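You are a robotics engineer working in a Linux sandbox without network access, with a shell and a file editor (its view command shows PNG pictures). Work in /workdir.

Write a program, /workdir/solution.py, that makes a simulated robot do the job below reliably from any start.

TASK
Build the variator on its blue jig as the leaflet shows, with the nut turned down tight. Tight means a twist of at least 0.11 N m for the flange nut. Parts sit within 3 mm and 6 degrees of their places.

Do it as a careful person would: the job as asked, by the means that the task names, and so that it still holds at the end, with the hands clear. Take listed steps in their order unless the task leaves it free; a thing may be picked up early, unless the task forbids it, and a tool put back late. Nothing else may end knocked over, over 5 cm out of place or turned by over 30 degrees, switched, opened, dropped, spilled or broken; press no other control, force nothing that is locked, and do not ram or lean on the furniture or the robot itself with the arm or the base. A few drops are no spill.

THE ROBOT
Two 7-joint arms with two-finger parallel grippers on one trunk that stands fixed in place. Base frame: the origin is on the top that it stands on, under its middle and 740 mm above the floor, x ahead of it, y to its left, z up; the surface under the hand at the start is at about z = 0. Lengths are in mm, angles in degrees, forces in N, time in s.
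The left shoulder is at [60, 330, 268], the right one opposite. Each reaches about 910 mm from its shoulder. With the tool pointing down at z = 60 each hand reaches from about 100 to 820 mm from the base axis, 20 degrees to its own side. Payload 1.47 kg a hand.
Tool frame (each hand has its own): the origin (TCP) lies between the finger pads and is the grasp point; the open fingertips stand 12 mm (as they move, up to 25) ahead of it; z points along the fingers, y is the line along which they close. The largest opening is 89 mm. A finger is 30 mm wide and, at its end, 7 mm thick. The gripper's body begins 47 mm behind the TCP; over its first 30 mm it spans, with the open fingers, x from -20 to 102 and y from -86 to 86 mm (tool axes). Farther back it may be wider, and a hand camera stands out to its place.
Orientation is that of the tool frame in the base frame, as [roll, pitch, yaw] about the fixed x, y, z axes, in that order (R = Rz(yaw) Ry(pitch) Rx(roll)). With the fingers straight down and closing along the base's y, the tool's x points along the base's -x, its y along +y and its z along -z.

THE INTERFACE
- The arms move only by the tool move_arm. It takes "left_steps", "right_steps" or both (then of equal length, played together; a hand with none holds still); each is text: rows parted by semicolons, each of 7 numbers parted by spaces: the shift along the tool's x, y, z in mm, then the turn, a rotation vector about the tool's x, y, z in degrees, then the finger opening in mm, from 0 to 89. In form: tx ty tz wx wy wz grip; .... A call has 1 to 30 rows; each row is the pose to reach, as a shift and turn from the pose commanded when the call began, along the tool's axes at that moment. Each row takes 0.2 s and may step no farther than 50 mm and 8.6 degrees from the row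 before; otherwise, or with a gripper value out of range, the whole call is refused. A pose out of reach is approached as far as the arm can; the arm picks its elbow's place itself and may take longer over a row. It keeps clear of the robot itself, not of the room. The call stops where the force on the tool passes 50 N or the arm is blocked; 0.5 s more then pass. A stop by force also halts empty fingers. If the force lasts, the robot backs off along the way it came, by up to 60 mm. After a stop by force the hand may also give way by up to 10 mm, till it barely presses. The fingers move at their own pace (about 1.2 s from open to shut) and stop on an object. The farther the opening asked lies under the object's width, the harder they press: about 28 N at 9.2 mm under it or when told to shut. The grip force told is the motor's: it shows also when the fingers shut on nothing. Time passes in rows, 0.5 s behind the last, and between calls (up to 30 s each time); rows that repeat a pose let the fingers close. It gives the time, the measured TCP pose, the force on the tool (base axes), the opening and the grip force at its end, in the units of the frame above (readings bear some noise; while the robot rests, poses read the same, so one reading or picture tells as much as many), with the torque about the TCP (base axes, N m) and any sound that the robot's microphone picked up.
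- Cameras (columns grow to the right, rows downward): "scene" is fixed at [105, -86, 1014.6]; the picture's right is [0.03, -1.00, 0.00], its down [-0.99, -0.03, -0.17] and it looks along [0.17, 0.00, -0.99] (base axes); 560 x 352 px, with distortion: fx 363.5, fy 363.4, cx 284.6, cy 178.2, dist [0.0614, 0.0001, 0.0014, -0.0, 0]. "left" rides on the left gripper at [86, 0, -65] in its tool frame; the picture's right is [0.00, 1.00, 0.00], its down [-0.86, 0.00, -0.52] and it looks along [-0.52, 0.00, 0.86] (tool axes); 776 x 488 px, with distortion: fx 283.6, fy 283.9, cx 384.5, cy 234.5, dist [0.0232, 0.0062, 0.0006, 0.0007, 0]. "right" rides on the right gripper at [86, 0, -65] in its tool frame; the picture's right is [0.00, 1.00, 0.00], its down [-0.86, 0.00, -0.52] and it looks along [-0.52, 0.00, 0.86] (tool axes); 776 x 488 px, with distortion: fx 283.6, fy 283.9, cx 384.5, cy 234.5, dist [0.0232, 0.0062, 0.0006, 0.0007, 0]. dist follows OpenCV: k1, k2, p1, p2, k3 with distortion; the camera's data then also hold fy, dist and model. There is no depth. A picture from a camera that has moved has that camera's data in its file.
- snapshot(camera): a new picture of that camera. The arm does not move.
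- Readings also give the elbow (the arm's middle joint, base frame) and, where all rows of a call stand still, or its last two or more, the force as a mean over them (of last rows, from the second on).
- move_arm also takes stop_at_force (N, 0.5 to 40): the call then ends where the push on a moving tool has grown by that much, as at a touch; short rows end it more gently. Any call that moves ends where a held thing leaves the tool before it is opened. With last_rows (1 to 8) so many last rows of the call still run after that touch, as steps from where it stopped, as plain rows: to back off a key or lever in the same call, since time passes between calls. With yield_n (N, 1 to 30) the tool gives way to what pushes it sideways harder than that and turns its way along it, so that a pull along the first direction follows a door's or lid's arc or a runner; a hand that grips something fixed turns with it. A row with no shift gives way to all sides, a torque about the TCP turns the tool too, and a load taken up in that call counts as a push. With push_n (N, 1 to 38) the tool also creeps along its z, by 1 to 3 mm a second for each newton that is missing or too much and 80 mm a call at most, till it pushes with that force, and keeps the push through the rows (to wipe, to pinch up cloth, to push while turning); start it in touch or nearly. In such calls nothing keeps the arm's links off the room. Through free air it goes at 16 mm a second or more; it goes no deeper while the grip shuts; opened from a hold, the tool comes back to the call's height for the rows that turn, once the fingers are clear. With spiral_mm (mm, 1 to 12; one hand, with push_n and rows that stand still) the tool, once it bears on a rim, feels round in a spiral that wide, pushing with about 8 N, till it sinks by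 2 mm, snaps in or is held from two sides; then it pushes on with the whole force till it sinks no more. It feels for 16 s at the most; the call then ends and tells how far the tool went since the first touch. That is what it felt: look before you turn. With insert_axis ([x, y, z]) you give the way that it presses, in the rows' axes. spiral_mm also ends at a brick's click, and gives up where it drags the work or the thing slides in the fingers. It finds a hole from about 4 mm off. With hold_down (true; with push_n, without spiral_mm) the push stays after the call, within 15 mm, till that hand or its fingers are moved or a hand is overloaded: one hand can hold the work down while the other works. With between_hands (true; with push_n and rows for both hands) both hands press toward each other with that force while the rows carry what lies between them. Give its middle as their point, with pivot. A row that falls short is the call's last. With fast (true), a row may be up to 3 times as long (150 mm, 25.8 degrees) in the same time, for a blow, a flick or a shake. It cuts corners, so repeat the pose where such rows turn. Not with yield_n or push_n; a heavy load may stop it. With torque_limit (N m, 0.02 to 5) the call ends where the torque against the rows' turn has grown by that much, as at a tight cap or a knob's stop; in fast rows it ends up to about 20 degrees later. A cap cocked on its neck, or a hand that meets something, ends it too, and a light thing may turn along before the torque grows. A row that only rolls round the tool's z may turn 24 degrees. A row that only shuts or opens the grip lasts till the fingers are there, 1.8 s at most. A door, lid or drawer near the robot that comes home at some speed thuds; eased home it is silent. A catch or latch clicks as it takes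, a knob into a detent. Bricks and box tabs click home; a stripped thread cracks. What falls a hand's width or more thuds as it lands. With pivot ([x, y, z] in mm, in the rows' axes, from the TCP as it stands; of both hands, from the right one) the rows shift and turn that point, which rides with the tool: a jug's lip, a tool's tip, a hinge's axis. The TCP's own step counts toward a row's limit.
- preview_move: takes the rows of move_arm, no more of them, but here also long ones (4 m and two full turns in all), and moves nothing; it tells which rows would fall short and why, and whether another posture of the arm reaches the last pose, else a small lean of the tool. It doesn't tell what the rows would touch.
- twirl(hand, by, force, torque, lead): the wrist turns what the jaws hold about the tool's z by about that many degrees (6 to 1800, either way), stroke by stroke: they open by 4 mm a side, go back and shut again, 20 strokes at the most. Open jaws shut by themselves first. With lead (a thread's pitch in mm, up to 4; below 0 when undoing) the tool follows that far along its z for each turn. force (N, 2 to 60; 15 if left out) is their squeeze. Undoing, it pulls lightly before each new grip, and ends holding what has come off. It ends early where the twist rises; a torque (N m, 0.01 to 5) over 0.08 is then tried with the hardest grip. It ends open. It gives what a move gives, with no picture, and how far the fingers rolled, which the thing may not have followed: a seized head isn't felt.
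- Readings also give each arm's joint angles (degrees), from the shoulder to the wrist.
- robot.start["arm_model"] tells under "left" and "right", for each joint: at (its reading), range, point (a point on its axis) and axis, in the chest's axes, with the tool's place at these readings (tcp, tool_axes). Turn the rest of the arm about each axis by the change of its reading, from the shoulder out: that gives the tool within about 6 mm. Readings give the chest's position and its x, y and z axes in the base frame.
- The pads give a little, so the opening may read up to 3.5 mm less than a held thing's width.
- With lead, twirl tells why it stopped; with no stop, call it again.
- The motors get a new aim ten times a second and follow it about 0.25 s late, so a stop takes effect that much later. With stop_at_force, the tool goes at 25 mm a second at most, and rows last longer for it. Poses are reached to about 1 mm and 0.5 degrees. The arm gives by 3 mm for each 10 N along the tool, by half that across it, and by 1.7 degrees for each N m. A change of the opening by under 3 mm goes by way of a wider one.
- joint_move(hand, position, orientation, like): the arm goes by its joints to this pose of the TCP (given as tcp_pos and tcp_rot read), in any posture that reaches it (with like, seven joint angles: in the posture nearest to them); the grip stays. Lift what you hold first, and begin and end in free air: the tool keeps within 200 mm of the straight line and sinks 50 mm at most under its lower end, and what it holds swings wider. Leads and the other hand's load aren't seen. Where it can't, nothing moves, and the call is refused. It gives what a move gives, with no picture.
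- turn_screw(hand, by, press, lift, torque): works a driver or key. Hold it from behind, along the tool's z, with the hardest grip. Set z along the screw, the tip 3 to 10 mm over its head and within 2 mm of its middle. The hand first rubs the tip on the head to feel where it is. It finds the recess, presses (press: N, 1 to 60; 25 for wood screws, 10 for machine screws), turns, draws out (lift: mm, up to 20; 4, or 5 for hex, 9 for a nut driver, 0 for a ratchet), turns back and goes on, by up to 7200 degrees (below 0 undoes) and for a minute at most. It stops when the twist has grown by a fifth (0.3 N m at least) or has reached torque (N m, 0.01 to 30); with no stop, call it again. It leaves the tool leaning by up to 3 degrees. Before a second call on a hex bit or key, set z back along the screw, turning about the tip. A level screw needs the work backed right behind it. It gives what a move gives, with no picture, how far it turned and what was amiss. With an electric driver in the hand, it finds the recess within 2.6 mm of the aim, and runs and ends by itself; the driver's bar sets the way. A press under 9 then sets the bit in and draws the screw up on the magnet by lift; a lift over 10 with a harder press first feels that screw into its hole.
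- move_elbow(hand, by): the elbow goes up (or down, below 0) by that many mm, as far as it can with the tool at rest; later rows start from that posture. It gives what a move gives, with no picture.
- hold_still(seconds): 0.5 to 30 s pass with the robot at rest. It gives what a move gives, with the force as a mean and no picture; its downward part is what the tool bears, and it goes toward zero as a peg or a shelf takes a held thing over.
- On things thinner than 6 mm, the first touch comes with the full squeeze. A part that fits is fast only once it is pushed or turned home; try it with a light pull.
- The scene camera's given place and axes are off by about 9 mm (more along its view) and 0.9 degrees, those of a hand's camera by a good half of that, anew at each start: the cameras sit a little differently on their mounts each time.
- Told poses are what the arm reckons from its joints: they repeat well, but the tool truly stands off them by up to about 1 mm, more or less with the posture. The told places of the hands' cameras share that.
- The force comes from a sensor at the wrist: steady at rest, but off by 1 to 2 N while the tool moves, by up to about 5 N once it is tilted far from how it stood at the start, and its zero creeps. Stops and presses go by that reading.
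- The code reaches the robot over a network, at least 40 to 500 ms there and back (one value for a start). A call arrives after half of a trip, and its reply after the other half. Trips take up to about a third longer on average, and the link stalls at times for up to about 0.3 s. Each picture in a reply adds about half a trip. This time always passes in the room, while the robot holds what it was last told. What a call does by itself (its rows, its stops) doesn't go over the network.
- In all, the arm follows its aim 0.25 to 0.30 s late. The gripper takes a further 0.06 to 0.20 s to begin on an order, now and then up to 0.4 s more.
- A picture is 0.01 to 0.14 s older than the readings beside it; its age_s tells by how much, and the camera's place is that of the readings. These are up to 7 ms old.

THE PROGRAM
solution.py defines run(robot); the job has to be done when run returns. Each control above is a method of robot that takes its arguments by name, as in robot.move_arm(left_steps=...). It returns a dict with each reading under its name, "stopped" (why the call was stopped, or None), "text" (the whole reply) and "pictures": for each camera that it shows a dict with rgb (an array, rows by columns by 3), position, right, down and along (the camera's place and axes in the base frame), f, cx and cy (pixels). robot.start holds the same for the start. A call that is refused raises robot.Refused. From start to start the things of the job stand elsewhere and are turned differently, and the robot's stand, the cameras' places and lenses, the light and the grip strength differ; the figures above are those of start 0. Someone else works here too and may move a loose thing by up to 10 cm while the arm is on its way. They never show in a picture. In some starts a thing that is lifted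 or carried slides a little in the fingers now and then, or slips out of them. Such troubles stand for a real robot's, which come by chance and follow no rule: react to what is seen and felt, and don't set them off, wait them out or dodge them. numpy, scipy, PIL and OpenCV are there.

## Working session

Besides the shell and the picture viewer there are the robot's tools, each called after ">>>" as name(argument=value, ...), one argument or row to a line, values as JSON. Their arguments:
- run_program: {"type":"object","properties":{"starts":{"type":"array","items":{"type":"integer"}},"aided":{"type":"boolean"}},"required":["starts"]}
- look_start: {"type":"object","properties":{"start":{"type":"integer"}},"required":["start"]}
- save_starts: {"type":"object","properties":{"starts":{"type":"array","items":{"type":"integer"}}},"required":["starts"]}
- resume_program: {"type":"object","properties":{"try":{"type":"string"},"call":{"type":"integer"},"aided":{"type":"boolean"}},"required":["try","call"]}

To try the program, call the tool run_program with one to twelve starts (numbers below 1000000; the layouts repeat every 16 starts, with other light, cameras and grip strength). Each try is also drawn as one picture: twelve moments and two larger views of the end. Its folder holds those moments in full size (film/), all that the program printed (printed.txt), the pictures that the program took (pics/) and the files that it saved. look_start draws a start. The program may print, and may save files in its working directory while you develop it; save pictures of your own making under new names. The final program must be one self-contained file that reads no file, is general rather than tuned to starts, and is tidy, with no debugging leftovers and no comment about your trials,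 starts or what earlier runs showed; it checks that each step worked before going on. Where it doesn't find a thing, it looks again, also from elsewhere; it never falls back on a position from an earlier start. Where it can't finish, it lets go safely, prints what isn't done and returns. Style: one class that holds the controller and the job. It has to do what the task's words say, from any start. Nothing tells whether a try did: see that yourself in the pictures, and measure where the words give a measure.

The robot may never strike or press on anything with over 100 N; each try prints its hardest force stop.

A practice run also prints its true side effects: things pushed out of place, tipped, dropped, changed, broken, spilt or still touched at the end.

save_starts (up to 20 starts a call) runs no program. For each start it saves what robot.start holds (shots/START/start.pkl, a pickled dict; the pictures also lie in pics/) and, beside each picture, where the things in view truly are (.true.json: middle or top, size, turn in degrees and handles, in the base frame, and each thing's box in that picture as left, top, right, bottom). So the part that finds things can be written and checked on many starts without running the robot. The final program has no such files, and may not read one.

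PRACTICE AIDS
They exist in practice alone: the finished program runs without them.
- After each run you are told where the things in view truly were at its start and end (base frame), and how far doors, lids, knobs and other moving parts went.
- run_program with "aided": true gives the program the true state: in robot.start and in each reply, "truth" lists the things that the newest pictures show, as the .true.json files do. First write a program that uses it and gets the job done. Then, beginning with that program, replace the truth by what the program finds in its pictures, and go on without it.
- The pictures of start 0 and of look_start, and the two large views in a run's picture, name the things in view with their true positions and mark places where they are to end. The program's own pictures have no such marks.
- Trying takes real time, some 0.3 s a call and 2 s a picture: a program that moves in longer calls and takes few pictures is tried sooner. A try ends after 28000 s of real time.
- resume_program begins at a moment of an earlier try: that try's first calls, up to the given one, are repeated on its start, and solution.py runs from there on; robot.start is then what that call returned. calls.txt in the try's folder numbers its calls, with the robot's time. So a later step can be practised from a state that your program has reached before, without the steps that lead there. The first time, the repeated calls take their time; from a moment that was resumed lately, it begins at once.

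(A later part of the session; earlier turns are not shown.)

>>> run_program(
  starts=[116,117,118,119,120,121],
  aided=true,
)

```text
start 116: the program ran to its end; ended at 3676 s after 1863 calls; force stops 0; side effects: none; picture: runs/042_start116/film.png
truly, at the start (base frame, mm): spacer ring middle [345.0, 87.0, 3.0], turned 46.0 degrees; pulley bush middle [162.0, -1.0, 20.0], turned -135.0 degrees; pulley half middle [447.0, -37.0, 17.0], turned -145.0 degrees; ramp plate middle [382.0, 200.0, 11.0], turned 93.0 degrees; roller weight middle [219.0, 57.0, 9.0], turned -153.0 degrees; roller weight middle [169.0, -57.0, 9.0], turned 48.0 degrees; roller weight middle [262.0, -187.0, 9.0], turned -155.0 degrees; roller weight middle [278.0, -19.0, 17.0], turned 9.0 degrees; roller weight middle [223.0, 5.0, 9.0], turned 128.0 degrees; roller weight middle [215.0, -66.0, 9.0], turned 69.0 degrees; slide guide middle [367.0, -373.0, 9.0], turned -34.0 degrees; slide guide middle [357.0, -137.0, 9.0], turned 109.0 degrees; slide guide middle [225.0, -178.0, 9.0], turned 23.0 degrees; thick washer middle [129.0, 110.0, 2.0], turned 127.0 degrees; flange nut middle [506.0, -384.0, 7.0], turned -114.0 degrees; grooved batten middle [340.0, -280.0, 7.0], turned -90.0 degrees
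truly, at the end (base frame, mm): pulley half middle [301.0, -45.0, 39.0], turned -91.0 degrees; ramp plate middle [300.0, -45.0, 54.0], turned 30.0 degrees; slide guide middle [319.0, -78.0, 49.0], turned -60.0 degrees; slide guide middle [319.0, -13.0, 49.0], turned 59.0 degrees; slide guide middle [264.0, -45.0, 49.0], turned 179.0 degrees; thick washer middle [300.0, -45.0, 67.0], turned -110.0 degrees; flange nut middle [266.0, -85.0, 19.0], turned -18.0 degrees; short spark plug middle [420.0, 395.0, 45.0], turned -90.0 degrees; sleeve nut middle [350.0, 428.0, 18.0], turned -39.0 degrees; sleeve nut middle [310.0, 428.0, 18.0], turned -56.0 degrees; plug cap middle [320.0, 355.0, 18.0], turned -90.0 degrees; sleeve nut middle [270.0, 428.0, 18.0], turned -73.0 degrees; reed valve middle [420.0, 475.0, 31.0], turned -90.0 degrees; head washer middle [350.0, 474.0, 15.0], turned -90.0 degrees; head washer middle [310.0, 474.0, 15.0], turned -90.0 degrees; inlet stub middle [250.0, 355.0, 15.0], turned -90.0 degrees
80 161s DROP spacer from r=35 ['r=35 z=11 tilt 0']
126 223s DROP bush from r=16 ['r=49 z=20 tilt 90']
233 370s REPLAN roller
390 605s DROP ramp from r=13 ['r=7 z=68 tilt 28']
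401 622s FALLEN ramp [306.71 -49.50 67.83] [0.38 -0.27 0.88] 0.72 [1.00]
467 725s DROP guide from r=38 ['r=41 z=56 tilt 28']
479 745s FALLEN guide [322.42 -11.14 55.10] [-0.34 -0.30 -0.89] 0.53 [0.94]
565 878s DROP guide from r=38 ['r=33 z=56 tilt 25']
578 903s FALLEN guide [270.66 -44.32 55.64] [0.96 0.01 -0.28] 0.45 [0.78]
734 1170s DROP washer from r=1 ['r=2 z=76 tilt 39']
745 1186s FALLEN washer [299.13 -44.32 76.76] [0.39 -0.49 -0.78] 0.92 [1.00]
814 1310s DROP nut from r=14 []
828 1338s FALLEN nut [269.85 -81.19 54.85] [-0.73 -0.64 0.24] 0.52 [1.00]
892 1489s MISSED 12.00
907 1517s FALLEN nut [278.55 -90.52 52.96] [-0.52 -0.84 0.16] 0.50 [1.00]
975 1693s FALLEN nut [280.30 -4.31 53.63] [-0.35 0.89 0.28] 0.55 [1.00]
1050 1880s FALLEN nut [271.81 -94.63 27.12] [-0.51 -0.82 0.27] 0.11 [1.00]
1108 2028s FALLEN nut [270.19 -64.63 51.60] [0.77 0.55 -0.31] 0.49 [1.00]
1161 2136s OUT OF REACH nut
1161 2136s OUT OF REACH nut
1166 2152s FALLEN nut [271.86 -66.47 49.90] [0.81 0.54 -0.25] 0.42 [1.00]
1225 2279s FALLEN nut [272.49 -28.94 52.56] [0.76 -0.45 -0.47] 0.43 [1.00]
1278 2386s OUT OF REACH nut
1283 2402s FALLEN nut [329.32 -22.24 55.19] [-0.81 -0.58 -0.05] 0.51 [1.00]
1351 2555s FALLEN nut [277.75 -26.19 56.55] [0.66 -0.56 -0.51] 0.43 [1.00]
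1410 2688s FALLEN nut [269.32 -64.28 50.66] [0.77 0.54 -0.34] 0.51 [1.00]
1473 2822s MISSED 11.10
1487 2848s FALLEN nut [340.41 -17.74 47.91] [0.78 0.56 0.26] 0.55 [1.00]
1550 2981s FALLEN nut [269.82 -65.07 50.38] [0.76 0.57 -0.32] 0.49 [1.00]
1618 3138s FALLEN nut [267.99 0.23 26.25] [-0.65 0.72 0.24] 0.13 [1.00]
1672 3253s OUT OF REACH nut
1678 3271s FALLEN nut [270.28 -64.32 51.57] [0.79 0.53 -0.31] 0.46 [1.00]
1736 3401s FALLEN nut [272.46 -65.48 54.64] [0.78 0.56 -0.28] 0.49 [1.00]
1805 3556s FALLEN nut [301.13 -44.63 70.76] [-0.33 -0.13 0.93] 0.49 [1.00]
Stopped: the nut does not get to its place. Not done: nut.
fitted 14 t 3675.5 calls 1860 MB 437

start 117: the program ran to its end; ended at 1685 s after 751 calls; force stops 0; side effects: none; picture: runs/042_start117/film.png
truly, at the start (base frame, mm): spacer ring middle [282.0, 24.0, 3.0], turned -137.0 degrees; pulley bush middle [399.0, -204.0, 20.0], turned -51.0 degrees; pulley half middle [115.0, 109.0, 17.0], turned 173.0 degrees; ramp plate middle [460.0, 42.0, 11.0], turned 20.0 degrees; roller weight middle [471.0, -431.0, 9.0], turned -108.0 degrees; roller weight middle [244.0, -213.0, 9.0], turned -5.0 degrees; roller weight middle [385.0, -403.0, 9.0], turned 158.0 degrees; roller weight middle [370.0, -16.0, 9.0], turned 70.0 degrees; roller weight middle [217.0, -248.0, 9.0], turned 28.0 degrees; roller weight middle [421.0, -301.0, 9.0], turned 47.0 degrees; slide guide middle [215.0, -136.0, 9.0], turned 71.0 degrees; slide guide middle [498.0, -216.0, 9.0], turned -33.0 degrees; slide guide middle [446.0, -242.0, 9.0], turned 97.0 degrees; thick washer middle [133.0, -143.0, 2.0], turned 120.0 degrees; flange nut middle [503.0, -43.0, 7.0], turned -6.0 degrees; variator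 leaflet middle [643.0, -220.0, 133.0], turned -90.0 degrees
truly, at the end (base frame, mm): pulley half middle [300.0, -145.0, 38.0], turned 31.0 degrees; ramp plate middle [300.0, -145.0, 54.0], turned 30.0 degrees; slide guide middle [262.0, -146.0, 49.0], turned -177.0 degrees; slide guide middle [319.0, -177.0, 49.0], turned -58.0 degrees; slide guide middle [318.0, -112.0, 49.0], turned 61.0 degrees; thick washer middle [300.0, -146.0, 67.0], turned -135.0 degrees; flange nut middle [300.0, -145.0, 75.0], turned -117.0 degrees; reed valve middle [420.0, 375.0, 31.0], turned -90.0 degrees; head washer middle [350.0, 374.0, 15.0], turned -90.0 degrees; head washer middle [310.0, 374.0, 15.0], turned -90.0 degrees; sleeve nut middle [350.0, 328.0, 18.0], turned -39.0 degrees; sleeve nut middle [310.0, 328.0, 18.0], turned -56.0 degrees; short spark plug middle [420.0, 295.0, 45.0], turned -90.0 degrees; sleeve nut middle [270.0, 328.0, 18.0], turned -73.0 degrees; nut board middle [290.0, 350.0, 7.0], turned -90.0 degrees; sleeve nut middle [230.0, 328.0, 18.0], turned -90.0 degrees
57 139s DROP spacer from r=26 ['r=38 z=11 tilt 0']
104 221s DROP bush from r=0 ['r=1 z=42 tilt 0']
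115 243s FALLEN bush [299.35 -144.67 41.98] [-0.01 0.00 -1.00] 0.78 [1.00]
136 290s DROP pulley from r=0 ['r=2 z=39 tilt 0']
147 317s FALLEN pulley [299.52 -143.57 38.63] [0.01 0.00 1.00] 0.78 [1.00]
467 940s DROP guide from r=22 ['r=109 z=9 tilt 180']
535 1085s DROP guide from r=13 ['r=15 z=74 tilt 0']
547 1113s FALLEN guide [285.20 -141.72 72.97] [0.11 0.00 -0.99] 0.54 [0.90]
609 1247s DROP washer from r=60 ['r=158 z=2 tilt 180']
658 1331s DROP nut from r=15 ['r=127 z=7 tilt 180']
The variator is built and its nut is tight.
fitted 15 t 1684.7 calls 750 MB 359

start 118: the program ran to its end; ended at 1427 s after 738 calls; force stops 0; side effects: none; picture: runs/042_start118/film.png
truly, at the start (base frame, mm): spacer ring middle [117.0, -44.0, 3.0], turned 131.0 degrees; pulley bush middle [348.0, -159.0, 20.0], turned 130.0 degrees; pulley half middle [86.0, 188.0, 17.0], turned -128.0 degrees; ramp plate middle [409.0, 94.0, 11.0], turned -111.0 degrees; roller weight middle [297.0, 27.0, 9.0], turned -29.0 degrees; roller weight middle [394.0, -139.0, 9.0], turned 100.0 degrees; roller weight middle [117.0, -155.0, 9.0], turned 51.0 degrees; roller weight middle [385.0, -231.0, 9.0], turned -54.0 degrees; roller weight middle [212.0, 24.0, 9.0], turned -21.0 degrees; roller weight middle [230.0, -151.0, 17.0], turned -140.0 degrees; slide guide middle [303.0, -234.0, 9.0], turned 45.0 degrees; slide guide middle [324.0, -267.0, 9.0], turned -80.0 degrees; slide guide middle [300.0, -182.0, 9.0], turned -75.0 degrees; thick washer middle [105.0, 14.0, 2.0], turned 6.0 degrees; flange nut middle [149.0, -252.0, 7.0], turned 29.0 degrees; variator leaflet middle [594.0, -89.0, 133.0], turned -90.0 degrees
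truly, at the end (base frame, mm): pulley half middle [250.0, -95.0, 38.0], turned -85.0 degrees; ramp plate middle [251.0, -95.0, 54.0], turned -85.0 degrees; slide guide middle [266.0, -61.0, 49.0], turned 65.0 degrees; slide guide middle [317.0, -192.0, 9.0], turned 39.0 degrees; slide guide middle [213.0, -99.0, 49.0], turned -175.0 degrees; thick washer middle [250.0, -95.0, 67.0], turned -144.0 degrees; flange nut middle [250.0, -95.0, 75.0], turned -54.0 degrees; short spark plug middle [370.0, 345.0, 45.0], turned -90.0 degrees; reed valve middle [370.0, 425.0, 31.0], turned -90.0 degrees; sleeve nut middle [300.0, 378.0, 18.0], turned -39.0 degrees; head washer middle [300.0, 424.0, 15.0], turned -90.0 degrees; sleeve nut middle [260.0, 378.0, 18.0], turned -56.0 degrees; plug holder middle [370.0, 386.0, 17.0], turned -90.0 degrees; head washer middle [260.0, 424.0, 15.0], turned -90.0 degrees; plug cap middle [270.0, 305.0, 18.0], turned -90.0 degrees; sleeve nut middle [220.0, 378.0, 18.0], turned -73.0 degrees
81 166s DROP spacer from r=60 ['r=61 z=11 tilt 0']
92 182s FALLEN spacer [207.27 -51.46 10.17] [0.13 0.24 -0.96] 0.67 [1.00]
102 228s MISSED 25.20
150 302s DROP bush from r=74 ['r=75 z=20 tilt 0']
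468 790s DROP guide from r=20 ['r=202 z=6 tilt 90']
479 808s FALLEN guide [247.92 -150.08 27.48] [1.00 -0.03 0.04] 0.37 [0.56]
558 948s REPLAN guide
604 1019s DROP washer from r=61 ['r=82 z=2 tilt 180']
675 1130s DROP nut from r=35 ['r=33 z=55 tilt 14']
689 1160s FALLEN nut [223.06 -79.03 55.10] [-0.20 0.11 0.97] 0.68 [1.00]
The variator is built and its nut is tight.
fitted 15 t 1426.7 calls 737 MB 297

start 119: the program ran to its end; ended at 1645 s after 834 calls; force stops 0; side effects: none; picture: runs/042_start119/film.png
truly, at the start (base frame, mm): spacer ring middle [118.0, 58.0, 3.0], turned 12.0 degrees; pulley bush middle [330.0, -35.0, 20.0], turned 178.0 degrees; pulley half middle [282.0, 204.0, 17.0], turned -152.0 degrees; ramp plate middle [426.0, 63.0, 11.0], turned 4.0 degrees; roller weight middle [430.0, -70.0, 9.0], turned 138.0 degrees; roller weight middle [289.0, -388.0, 9.0], turned -118.0 degrees; roller weight middle [278.0, -28.0, 17.0], turned -81.0 degrees; roller weight middle [296.0, -100.0, 9.0], turned -109.0 degrees; roller weight middle [189.0, -299.0, 9.0], turned -7.0 degrees; roller weight middle [103.0, -156.0, 9.0], turned 59.0 degrees; slide guide middle [130.0, -5.0, 9.0], turned -58.0 degrees; slide guide middle [367.0, -85.0, 9.0], turned 174.0 degrees; slide guide middle [219.0, -179.0, 9.0], turned -49.0 degrees; thick washer middle [414.0, -327.0, 2.0], turned -56.0 degrees; flange nut middle [10.0, -176.0, 7.0], turned -153.0 degrees; variator leaflet middle [589.0, 5.0, 133.0], turned -90.0 degrees
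truly, at the end (base frame, mm): pulley half middle [250.0, 5.0, 38.0], turned 153.0 degrees; ramp plate middle [251.0, 5.0, 54.0], turned -88.0 degrees; slide guide middle [270.0, -27.0, 49.0], turned -57.0 degrees; slide guide middle [268.0, 38.0, 49.0], turned 63.0 degrees; slide guide middle [213.0, 3.0, 49.0], turned -177.0 degrees; thick washer middle [250.0, 5.0, 67.0], turned -15.0 degrees; flange nut middle [250.0, 5.0, 75.0], turned -72.0 degrees; short spark plug middle [370.0, 445.0, 45.0], turned -90.0 degrees; plug cap middle [270.0, 405.0, 18.0], turned -90.0 degrees; sleeve nut middle [300.0, 478.0, 18.0], turned -39.0 degrees; reed valve middle [370.0, 525.0, 31.0], turned -90.0 degrees; sleeve nut middle [260.0, 478.0, 18.0], turned -56.0 degrees; plug holder middle [370.0, 486.0, 17.0], turned -90.0 degrees; head washer middle [300.0, 524.0, 15.0], turned -90.0 degrees; sleeve nut middle [220.0, 478.0, 18.0], turned -73.0 degrees; inlet stub middle [200.0, 405.0, 15.0], turned -90.0 degrees
103 195s DROP bush from r=75 ['r=183 z=12 tilt 90']
379 593s DROP ramp from r=16 ['r=20 z=75 tilt 28']
390 611s FALLEN ramp [243.92 22.95 75.42] [-0.14 0.45 0.88] 0.81 [1.00]
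516 818s DROP guide from r=23 ['r=182 z=6 tilt 90']
627 995s DROP washer from r=1 ['r=1 z=67 tilt 0']
641 1016s FALLEN washer [205.97 -17.50 29.60] [0.84 0.46 -0.28] 0.00 [1.00]
691 1142s DROP nut from r=1 ['r=1 z=83 tilt 0']
702 1167s FALLEN nut [249.89 4.73 83.26] [-0.02 -0.01 1.00] 0.66 [1.00]
724 1238s FALLEN nut [249.59 4.68 83.65] [-0.01 -0.02 1.00] 0.68 [1.00]
789 1383s FALLEN nut [249.72 4.66 84.04] [0.00 -0.03 1.00] 0.72 [1.00]
The variator is built and its nut is tight.
fitted 15 t 1644.8 calls 834 MB 297

start 120: the program ran to its end; ended at 2162 s after 941 calls; force stops 20, the hardest at 70 N; side effects: none; picture: runs/042_start120/film.png
truly, at the start (base frame, mm): spacer ring middle [411.0, -20.0, 3.0], turned 15.0 degrees; pulley bush middle [428.0, -80.0, 20.0], turned 23.0 degrees; pulley half middle [106.0, 99.0, 17.0], turned 83.0 degrees; ramp plate middle [407.0, 104.0, 11.0], turned 24.0 degrees; roller weight middle [439.0, -200.0, 9.0], turned -18.0 degrees; roller weight middle [482.0, -100.0, 9.0], turned -132.0 degrees; roller weight middle [208.0, -403.0, 9.0], turned -13.0 degrees; roller weight middle [409.0, -347.0, 9.0], turned -29.0 degrees; slide guide middle [296.0, -157.0, 9.0], turned 126.0 degrees; slide guide middle [474.0, -66.0, 9.0], turned -80.0 degrees; slide guide middle [333.0, -193.0, 9.0], turned -175.0 degrees; thick washer middle [174.0, -45.0, 2.0], turned 173.0 degrees; flange nut middle [503.0, -221.0, 7.0], turned 111.0 degrees; grooved batten middle [340.0, -280.0, 7.0], turned -90.0 degrees; variator leaflet middle [646.0, -40.0, 133.0], turned -90.0 degrees
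truly, at the end (base frame, mm): pulley half middle [299.0, -45.0, 38.0], turned 26.0 degrees; ramp plate middle [299.0, -45.0, 54.0], turned 147.0 degrees; slide guide middle [316.0, -79.0, 49.0], turned -64.0 degrees; slide guide middle [205.0, -32.0, 9.0], turned 80.0 degrees; slide guide middle [262.0, -42.0, 49.0], turned 178.0 degrees; thick washer middle [300.0, -44.0, 67.0], turned 167.0 degrees; flange nut middle [300.0, -45.0, 75.0], turned -125.0 degrees; inlet stub middle [250.0, 355.0, 15.0], turned -90.0 degrees; grooved batten middle [340.0, -280.0, 7.0], turned -90.0 degrees
ool passed its limit at 52 N (the readings are from after
686 1317s JM right [45 3 13 133 -5 48 19] [47 2 7 135 -8 52 19] stopped (right hand): the force on the tool passed its limit at 65 N (the readings are from afte
698 1346s FALLEN nut [299.77 -45.40 82.24] [0.02 0.02 1.00] 0.63 [1.00]
774 1543s FALLEN nut [299.81 -45.22 83.39] [0.02 -0.01 1.00] 0.66 [1.00]
785 1589s JM right [57 -4 -1 141 -0 42 51] [53 -5 -1 144 -3 45 64] stopped (right hand): the force on the tool passed its limit at 58 N (the readings are from a
786 1590s JM right [48 -2 10 140 -2 45 41] [54 -4 0 142 -6 48 54] stopped (right hand): the force on the tool passed its limit at 66 N (the readings are from af
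787 1591s JM right [68 -1 -10 138 -3 46 36] [53 -3 0 141 -5 49 46] stopped (right hand): the force on the tool passed its limit at 56 N (the readings are from a
788 1593s JM right [38 -1 20 138 -3 47 32] [53 -2 1 140 -7 51 41] stopped (right hand): the force on the tool passed its limit at 67 N (the readings are from af
789 1594s JM right [78 -1 -20 137 -3 48 29] [53 -2 1 140 -6 52 36] stopped (right hand): the force on the tool passed its limit at 56 N (the readings are from a
790 1595s JM right [56 1 1 136 -4 50 30] [52 -0 2 137 -7 54 34] stopped (right hand): the force on the tool passed its limit at 67 N (the readings are from afte
791 1596s JM right [47 3 11 133 -5 50 27] [52 0 2 137 -7 54 32] stopped (right hand): the force on the tool passed its limit at 54 N (the readings are from afte
792 1598s JM right [62 2 -5 134 -3 52 26] [52 1 2 136 -6 55 29] stopped (right hand): the force on the tool passed its limit at 55 N (the readings are from afte
793 1599s JM right [42 3 15 134 -6 52 27] [51 1 2 136 -6 56 28] stopped (right hand): the force on the tool passed its limit at 61 N (the readings are from afte
794 1600s JM right [68 3 -12 133 -2 53 23] [51 3 3 134 -6 56 26] stopped (right hand): the force on the tool passed its limit at 67 N (the readings are from aft
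806 1630s FALLEN nut [299.50 -45.12 82.48] [0.06 0.00 1.00] 0.67 [1.00]
828 1709s FALLEN nut [299.50 -45.14 83.02] [0.05 -0.01 1.00] 0.66 [1.00]
850 1788s FALLEN nut [299.05 -45.62 83.50] [0.03 0.01 1.00] 0.66 [1.00]
861 1836s JM left [54 -5 1 141 1 44 -5] [54 -2 2 138 0 43 -14] stopped (left hand): the held thing left the tool; the commanded pose is now the measured one
872 1863s FALLEN nut [299.05 -45.47 82.60] [0.07 0.03 1.00] 0.66 [1.00]
The variator is built and its nut is tight.
fitted 15 t 2161.7 calls 940 MB 413

start 121: the program ran to its end; ended at 1320 s after 614 calls; force stops 0; side effects: none; picture: runs/042_start121/film.png
truly, at the start (base frame, mm): spacer ring middle [194.0, -160.0, 3.0], turned -118.0 degrees; pulley bush middle [431.0, 76.0, 20.0], turned -161.0 degrees; pulley half middle [181.0, 134.0, 17.0], turned 143.0 degrees; ramp plate middle [444.0, 222.0, 11.0], turned 117.0 degrees; roller weight middle [182.0, -10.0, 9.0], turned 5.0 degrees; roller weight middle [204.0, -153.0, 15.0], turned -121.0 degrees; roller weight middle [448.0, -37.0, 9.0], turned -50.0 degrees; roller weight middle [402.0, -29.0, 9.0], turned 33.0 degrees; roller weight middle [391.0, -91.0, 9.0], turned -141.0 degrees; roller weight middle [331.0, -196.0, 9.0], turned -22.0 degrees; slide guide middle [161.0, -352.0, 9.0], turned 61.0 degrees; slide guide middle [472.0, -108.0, 9.0], turned 12.0 degrees; slide guide middle [495.0, 15.0, 9.0], turned -165.0 degrees; thick washer middle [487.0, -178.0, 2.0], turned 22.0 degrees; flange nut middle [310.0, -142.0, 7.0], turned 73.0 degrees; variator leaflet middle [632.0, -27.0, 133.0], turned -86.0 degrees
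truly, at the end (base frame, mm): pulley half middle [300.0, -45.0, 38.0], turned 150.0 degrees; ramp plate middle [300.0, -45.0, 54.0], turned 150.0 degrees; slide guide middle [320.0, -12.0, 49.0], turned 60.0 degrees; slide guide middle [319.0, -78.0, 49.0], turned -61.0 degrees; thick washer middle [300.0, -45.0, 67.0], turned -14.0 degrees; flange nut middle [300.0, -45.0, 75.0], turned -165.0 degrees; short spark plug middle [420.0, 395.0, 45.0], turned -90.0 degrees; plug cap middle [320.0, 355.0, 18.0], turned -90.0 degrees; sleeve nut middle [350.0, 428.0, 18.0], turned -39.0 degrees; sleeve nut middle [310.0, 428.0, 18.0], turned -56.0 degrees; sleeve nut middle [270.0, 428.0, 18.0], turned -73.0 degrees; reed valve middle [420.0, 475.0, 31.0], turned -90.0 degrees; head washer middle [350.0, 474.0, 15.0], turned -90.0 degrees; head washer middle [310.0, 474.0, 15.0], turned -90.0 degrees; inlet stub middle [250.0, 355.0, 15.0], turned -90.0 degrees; sleeve nut middle [230.0, 428.0, 18.0], turned -90.0 degrees
320 573s DROP guide from r=38 ['r=38 z=53 tilt 53']
331 594s FALLEN guide [320.33 -78.50 53.40] [-0.39 0.72 -0.58] 0.51 [0.60]
362 653s REPLAN guide
490 873s DROP guide from r=49 ['r=300 z=6 tilt 90']
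503 900s FALLEN guide [290.33 -104.04 1.35] [-0.72 -0.14 -0.68] 0.40 [0.53]
525 948s DROP washer from r=2 ['r=1 z=67 tilt 0']
538 969s FALLEN washer [299.64 -43.39 66.47] [-0.16 -0.02 -0.99] 0.82 [1.00]
555 1024s DROP nut from r=35 ['r=35 z=59 tilt 25']
568 1055s FALLEN nut [265.56 -50.02 58.24] [0.09 -0.40 0.91] 0.71 [1.00]
The variator is built and its nut is tight.
fitted 15 t 1320.2 calls 614 MB 297
```

```bash
cd /workdir/runs; for s in 118 120 121; do echo == $s; grep -v " jm \| mv \|no way" 042_start$s/log.txt | grep -A9 "DROP guide" | cut -c1-170; done
```

```text
== 118
468 790s DROP guide from r=20 ['r=202 z=6 tilt 90']
468 790s lost guide [241.10 -111.70 131.30] 0.00
470 793s seek guide 0
475 799s seek guide 2 [197.19 -282.48 9.00] [0.00 0.00 1.00] 0.43 [197.92 -285.45 6.00] [-0.11 0.99 0.00] 0.45
479 808s FALLEN guide [247.92 -150.08 27.48] [1.00 -0.03 0.04] 0.37 [0.56]
479 808s base ramp [250.58 -95.17 44.32] [-0.07 0.55 0.03] -54.01 0.83
479 808s base pulley [250.29 -94.92 22.18] [-0.01 0.73 -0.11] -174.35 0.92
479 808s seated guide [271.50 -124.92 49.18] 0.70 -54.91 0.82
479 808s checkpoint 11
479 808s PLAN guide seat_goals right 10.49 [303.65 -234.92 36.94] -130.72 -0.00
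== 120
421 723s DROP guide from r=22 ['r=104 z=9 tilt 180']
421 723s lost guide [290.40 -25.20 131.50] 0.00
423 726s seek guide 0
428 732s seek guide 2 [196.54 -30.38 9.00] [0.00 0.00 1.00] 0.59 [196.49 -30.46 9.00] [0.00 0.00 1.00] 0.59
428 732s PLAN guide seat_goals right 9.29 [196.54 -30.38 36.94] -100.40 -0.00
432 743s sight guide [196.89 -30.25 9.00] 76.88 0.68
433 745s seek guide 1
439 755s seek guide 3 [196.75 -30.49 9.00] [0.00 0.00 1.00] 0.70 [196.75 -30.49 9.00] [0.00 0.00 1.00] 0.70
439 755s PLAN guide seat_goals right 5.23 [196.75 -30.49 36.94] -101.84 -0.00
443 764s sight guide [196.79 -30.38 9.00] 77.79 0.68
== 121
320 573s DROP guide from r=38 ['r=38 z=53 tilt 53']
320 573s lost guide [320.10 -78.20 132.10] 0.00
322 576s seek guide 0
327 583s seek guide 2 [297.45 -102.01 13.00] [1.00 -0.00 0.00] 0.40
331 594s FALLEN guide [320.33 -78.50 53.40] [-0.39 0.72 -0.58] 0.51 [0.60]
331 594s PLAN guide table_goals right 43.35 [323.83 -86.40 83.89] -59.36 -34.46
337 612s sight guide [320.30 -78.54 53.44] 0.22
340 615s sight guide [320.33 -78.51 53.34] 0.22
355 641s PLAN guide seat_goals right 6.49 [324.74 94.89 36.94] -44.90 -0.00
359 646s sight guide [324.86 95.99 9.00] 135.55 0.35
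--
490 873s DROP guide from r=49 ['r=300 z=6 tilt 90']
490 873s lost guide [252.70 -53.30 131.80] 0.00
492 876s seek guide 0
498 886s seek guide 2
503 900s FALLEN guide [290.33 -104.04 1.35] [-0.72 -0.14 -0.68] 0.40 [0.53]
503 900s base ramp [300.64 -43.16 44.05] [-0.53 -0.57 -0.84] -60.44 0.78
503 900s base pulley [300.66 -43.32 22.15] [-0.14 0.19 0.03] -61.44 0.91
503 900s seated guide [264.58 -42.22 49.15] 1.33 -176.86 0.54
503 900s checkpoint 13
503 900s PLAN washer seat_goals right 10.77 [487.60 -177.38 26.12] -105.00 -0.00
```

```bash
cd /workdir/runs; grep -v "no way" 042_start120/log.txt | grep -A48 "DROP nut" | cut -c1-200; grep -v " jm \| mv \|no way" 042_start120/log.txt | grep "DROP\|FALLEN" | cut -c1-130 | head -14
```

```text
656 1234s DROP nut from r=0 ['r=0 z=83 tilt 0']
656 1234s lost nut [299.60 -45.70 124.20] 6.80
657 1236s mv right [299.55 -45.43 123.88] [0.05 -0.27 0.32] [1.00 -0.30 0.60] 26.80 
658 1237s mv right [299.55 -45.43 123.88] [0.05 -0.27 0.32] [1.00 -0.40 0.70] 26.80 
658 1237s seek nut 0
659 1238s mv right [299.55 -45.43 123.88] [0.05 -0.27 0.32] [1.00 -0.30 0.60] 70.00 
660 1240s jm right [32 -36 20 165 20 36 -14] [33 -36 20 165 19 36 -14] None
662 1243s jm right [43 -24 10 154 -0 44 46] [44 -24 9 154 -0 44 47] None
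663 1245s jm right [54 -12 0 143 -19 52 106] [51 -12 3 143 -19 51 106] None
664 1245s seek nut 2 [205.91 -31.86 11.00] [-0.95 0.21 -0.24] 0.53
665 1257s jm right [42 -24 12 154 0 43 46] [41 -24 12 154 1 44 46] None
666 1259s jm right [32 -36 20 164 20 36 -14] [33 -35 20 164 19 36 -14] None
668 1263s jm right [54 -12 0 143 -19 52 106] [51 -12 2 143 -19 52 106] None
669 1263s FALLEN nut [300.14 -45.21 83.20] [-0.02 -0.02 1.00] 0.67 [1.00]
669 1263s PLAN nut table_goals right 3.15 [299.68 -45.77 105.68] -137.91 -1.81
670 1292s mv right [318.04 -60.68 154.96] [0.26 0.08 0.34] [1.00 -0.20 0.30] 28.00 
671 1295s jm right [51 -24 0 158 -0 44 9] [50 -24 1 158 1 44 9] None
672 1295s sight nut [300.18 -45.22 83.27] 0.69
673 1299s mv right [299.84 -45.60 130.86] [0.56 -0.00 -0.16] [1.00 -0.70 0.80] 28.00 
674 1301s mv right [299.84 -45.60 143.60] [0.26 -0.50 0.20] [1.00 -0.70 0.60] 28.00 
675 1301s sight nut [300.14 -45.22 83.06] 0.59
676 1302s mv right [299.97 -45.54 143.29] [0.23 -0.36 0.21] [1.20 -0.60 0.60] 28.00 
677 1305s mv right [299.97 -45.54 105.55] [0.23 -0.16 -0.05] [1.00 -0.60 0.70] 28.00 
678 1306s mv right [299.97 -45.54 105.55] [-0.47 0.54 0.15] [-0.70 1.10 0.70] 18.80 
679 1308s mv right [299.97 -45.54 124.23] [-1.87 -0.76 -14.23] [0.50 0.30 0.10] 18.80 stopped in row 1 (right hand): the force on the tool passed its limit at 50 N (the readings are from after the sto
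680 1309s JM right [56 -4 1 141 0 42 13] [48 -6 2 145 -2 43 12] stopped (right hand): the force on the tool passed its limit at 53 N (the readings are from after the stop); the commanded pose is now t
681 1310s JM right [46 -3 11 140 -1 44 15] [48 -4 4 142 -5 46 16] stopped (right hand): the force on the tool passed its limit at 69 N (the readings are from after the stop); the commanded pose is now
682 1311s JM right [66 -2 -8 139 -2 45 17] [48 -3 5 140 -6 48 18] stopped (right hand): the force on the tool passed its limit at 70 N (the readings are from after the stop); the commanded pose is now
683 1313s JM right [36 -1 22 138 -4 46 18] [48 -2 5 139 -8 49 19] stopped (right hand): the force on the tool passed its limit at 56 N (the readings are from after the stop); the commanded pose is now
684 1314s JM right [75 -0 -17 137 -3 47 18] [47 -1 6 139 -8 50 19] stopped (right hand): the force on the tool passed its limit at 57 N (the readings are from after the stop); the commanded pose is no
685 1315s JM right [55 2 3 134 -4 48 18] [47 0 6 137 -8 51 19] stopped (right hand): the force on the tool passed its limit at 52 N (the readings are from after the stop); the commanded pose is now th
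686 1317s JM right [45 3 13 133 -5 48 19] [47 2 7 135 -8 52 19] stopped (right hand): the force on the tool passed its limit at 65 N (the readings are from after the stop); the commanded pose is now t
686 1317s lost nut [313.00 -25.30 110.90] 6.00
687 1319s mv right [313.00 -25.30 110.90] [0.20 -1.00 1.00] [0.90 -0.10 0.00] 26.80 
688 1320s mv right [313.00 -25.30 121.67] [-0.90 -4.10 -4.47] [0.90 -0.10 -0.10] 26.80 
688 1320s seek nut 0
689 1322s mv right [312.10 -29.40 117.20] [-0.20 0.60 0.00] [0.90 -0.10 0.00] 70.40 
690 1323s jm right [50 -28 0 161 0 32 -0] [49 -28 2 161 1 32 -1] None
692 1327s jm right [54 -7 0 138 -19 51 106] [50 -7 3 138 -19 51 106] None
693 1327s seek nut 2 [205.34 -34.60 11.00] [0.13 0.96 -0.24] 0.60
694 1340s jm right [41 -21 12 151 0 44 46] [41 -21 12 151 0 44 46] None
695 1343s jm right [32 -36 20 164 20 36 -14] [33 -36 20 164 19 36 -14] None
697 1346s jm right [54 -12 0 143 -19 52 106] [50 -12 3 143 -18 51 106] None
698 1346s FALLEN nut [299.77 -45.40 82.24] [0.02 0.02 1.00] 0.63 [1.00]
699 1372s jm right [13 -38 0 153 -16 70 109] [13 -38 0 153 -15 70 108] None
701 1375s jm right [23 -40 0 158 -8 49 28] [22 -40 1 158 -7 49 27] None
703 1378s jm right [48 -10 0 129 -10 73 142] [46 -10 2 129 -10 73 142] None
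705 1382s jm right [33 -21 8 136 0 76 43] [33 -21 8 136 0 76 43] None
706 1385s jm right [20 -31 14 144 11 80 -56] [20 -31 14 144 11 80 -56] None
57 128s DROP spacer from r=60 ['r=93 z=3 tilt 0']
104 204s DROP bush from r=60 ['r=60 z=28 tilt 0']
152 280s DROP pulley from r=51 ['r=88 z=17 tilt 1']
374 642s DROP ramp from r=36 ['r=112 z=11 tilt 0']
421 723s DROP guide from r=22 ['r=104 z=9 tilt 180']
455 786s FALLEN guide [323.40 -76.64 40.91] [0.84 0.33 -0.43] 0.50 [0.53]
465 815s FALLEN guide [321.49 -13.56 43.54] [0.12 0.24 -0.96] 0.63 [0.65]
474 845s FALLEN guide [320.59 -14.16 42.97] [0.05 0.14 -0.99] 0.58 [0.68]
482 873s FALLEN guide [320.40 -14.57 42.80] [0.02 0.06 -1.00] 0.57 [0.71]
490 906s FALLEN guide [321.23 -13.91 43.07] [0.12 0.18 -0.98] 0.66 [0.71]
499 940s FALLEN guide [321.91 -13.97 43.32] [0.19 0.16 -0.97] 0.64 [0.66]
578 1083s DROP washer from r=36 ['r=36 z=53 tilt 1']
591 1103s FALLEN washer [334.17 -56.69 53.09] [0.03 0.13 -0.99] 0.85 [1.00]
656 1234s DROP nut from r=0 ['r=0 z=83 tilt 0']
```

```bash
cd /workdir/runs; grep -v " jm \| mv \|no way" 042_start120/log.txt | sed -n '/^443 /,/^5[0-9][0-9] .*checkpoint 13/p' | cut -c1-150 | head -50; cd /workdir/dev; python - <<'E'
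import cv2,glob,numpy as np
R='/workdir/runs/'
def g(s,n,w): return sorted(glob.glob(R+'042_start%d/c_%04d_*%s*'%(s,n,w)))
fs=g(118,479,'seated')+g(121,503,'seated')+g(120,455,'FALLEN')+g(120,465,'FALLEN')+g(120,499,'seated')+sorted(glob.glob(R+'042_start118/c_05*seated*'))[:2]+g(120,432,'sight')+g(121,337,'sight')+g(121,359,'sight')
ims=[cv2.imread(f) for f in fs]; print([f[-32:] for f in fs])
ims+=[ims[0]*0]*(-len(ims)%5)
cv2.imwrite('a.png',np.vstack([np.hstack(ims[i:i+5]) for i in range(0,len(ims),5)]))
E
```

```text
443 764s sight guide [196.79 -30.38 9.00] 77.79 0.68
444 765s seek guide 1
450 775s seek guide 3
455 786s FALLEN guide [323.40 -76.64 40.91] [0.84 0.33 -0.43] 0.50 [0.53]
455 786s seek guide 0
461 804s seek guide 2
465 815s FALLEN guide [321.49 -13.56 43.54] [0.12 0.24 -0.96] 0.63 [0.65]
465 815s seek guide 0
469 833s seek guide 2 [344.34 -83.21 16.00] [0.00 0.00 1.00] 0.33 [345.82 -84.12 13.00] [0.00 -1.00 0.00] 0.32
474 845s FALLEN guide [320.59 -14.16 42.97] [0.05 0.14 -0.99] 0.58 [0.68]
474 845s seek guide 0
478 864s seek guide 2 [344.74 -83.60 16.00] [0.00 0.00 1.00] 0.32 [343.80 -89.13 13.00] [0.19 -0.98 0.00] 0.36
482 873s FALLEN guide [320.40 -14.57 42.80] [0.02 0.06 -1.00] 0.57 [0.71]
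482 873s seek guide 0
486 895s seek guide 2 [344.64 -83.46 16.00] [0.00 0.00 1.00] 0.35 [345.98 -83.70 13.00] [-0.02 -1.00 0.00] 0.31
490 906s FALLEN guide [321.23 -13.91 43.07] [0.12 0.18 -0.98] 0.66 [0.71]
490 906s seek guide 0
494 928s seek guide 2 [344.15 -83.60 16.00] [0.00 0.00 1.00] 0.30 [343.43 -88.07 13.00] [0.24 -0.97 0.00] 0.35
499 940s FALLEN guide [321.91 -13.97 43.32] [0.19 0.16 -0.97] 0.64 [0.66]
499 940s base ramp [299.60 -45.59 44.08] [-0.37 0.29 -0.57] 56.26 0.82
499 940s base pulley [299.81 -45.41 22.48] [-0.27 0.47 -0.17] 56.47 0.90
499 940s seated guide [320.13 -15.66 49.48] 1.47 56.02 0.82
499 940s checkpoint 11
499 940s PLAN guide seat_goals right 11.11 [295.61 -157.45 36.94] -52.49 -0.00
503 958s sight guide [296.54 -156.54 9.00] 126.59 0.47
506 964s sight guide [296.30 -156.89 9.34] 128.54 0.68
515 980s hold [1.04 -0.61 0.54] [0.00 -0.00 -1.26] 0.54
515 980s base ramp [299.65 -45.56 43.70] [0.05 0.02 -0.38] 56.42 0.78
515 980s base pulley [299.85 -45.57 22.24] [0.04 -0.15 -0.24] 56.65 0.88
515 980s notch [-0.09 -0.33 21.46]
517 985s short guide 0 0 -0.44
519 988s short guide 0 0 6.56
521 990s short guide 0 0.60 -0.94
526 996s base ramp [299.49 -45.36 43.74] [-0.16 0.21 0.04] 56.37 0.71
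526 996s base pulley [299.68 -45.43 22.32] [-0.17 0.13 0.08] 56.98 0.81
526 996s seated guide [315.55 -79.78 49.32] 1.50 -64.16 0.59
526 996s checkpoint 12
526 996s PLAN guide seat_goals right 18.20 [332.60 -192.28 36.94] 5.69 -0.00
529 1005s sight guide [333.17 -192.16 9.00] -176.61 0.54
532 1012s sight guide [333.20 -192.83 8.99] -174.23 0.68
541 1024s hold [-0.63 -0.03 0.05] [-0.00 -0.00 -0.09] 0.64
541 1024s base ramp [299.77 -45.30 43.50] [0.29 0.06 -0.23] 56.02 0.72
541 1024s base pulley [299.72 -45.25 22.15] [0.04 0.18 -0.17] 57.38 0.86
541 1024s notch [-0.07 -0.84 21.35]
543 1029s short guide 0 0 0.18
545 1032s short guide 0 0 6.38
547 1034s short guide 0 0.60 5.88
549 1036s short guide 0 -0.60 6.88
551 1039s short guide -0.70 0 -0.42
556 1044s base ramp [299.96 -44.93 43.35] [0.18 0.37 -0.15] 56.15 0.71
['2_start118/c_0479_078_seated.jpg', '2_start121/c_0503_094_seated.jpg', '2_start120/c_0455_073_FALLEN.jpg', '2_start120/c_0465_074_FALLEN.jpg', '2_start120/c_0499_081_seated.jpg', '2_start118/c_0504_086_seated.jpg', '2_start118/c_0585_100_seated.jpg', '42_start120/c_0432_071_sight.jpg', '42_start121/c_0337_063_sight.jpg', '42_start121/c_0359_065_sight.jpg']
```

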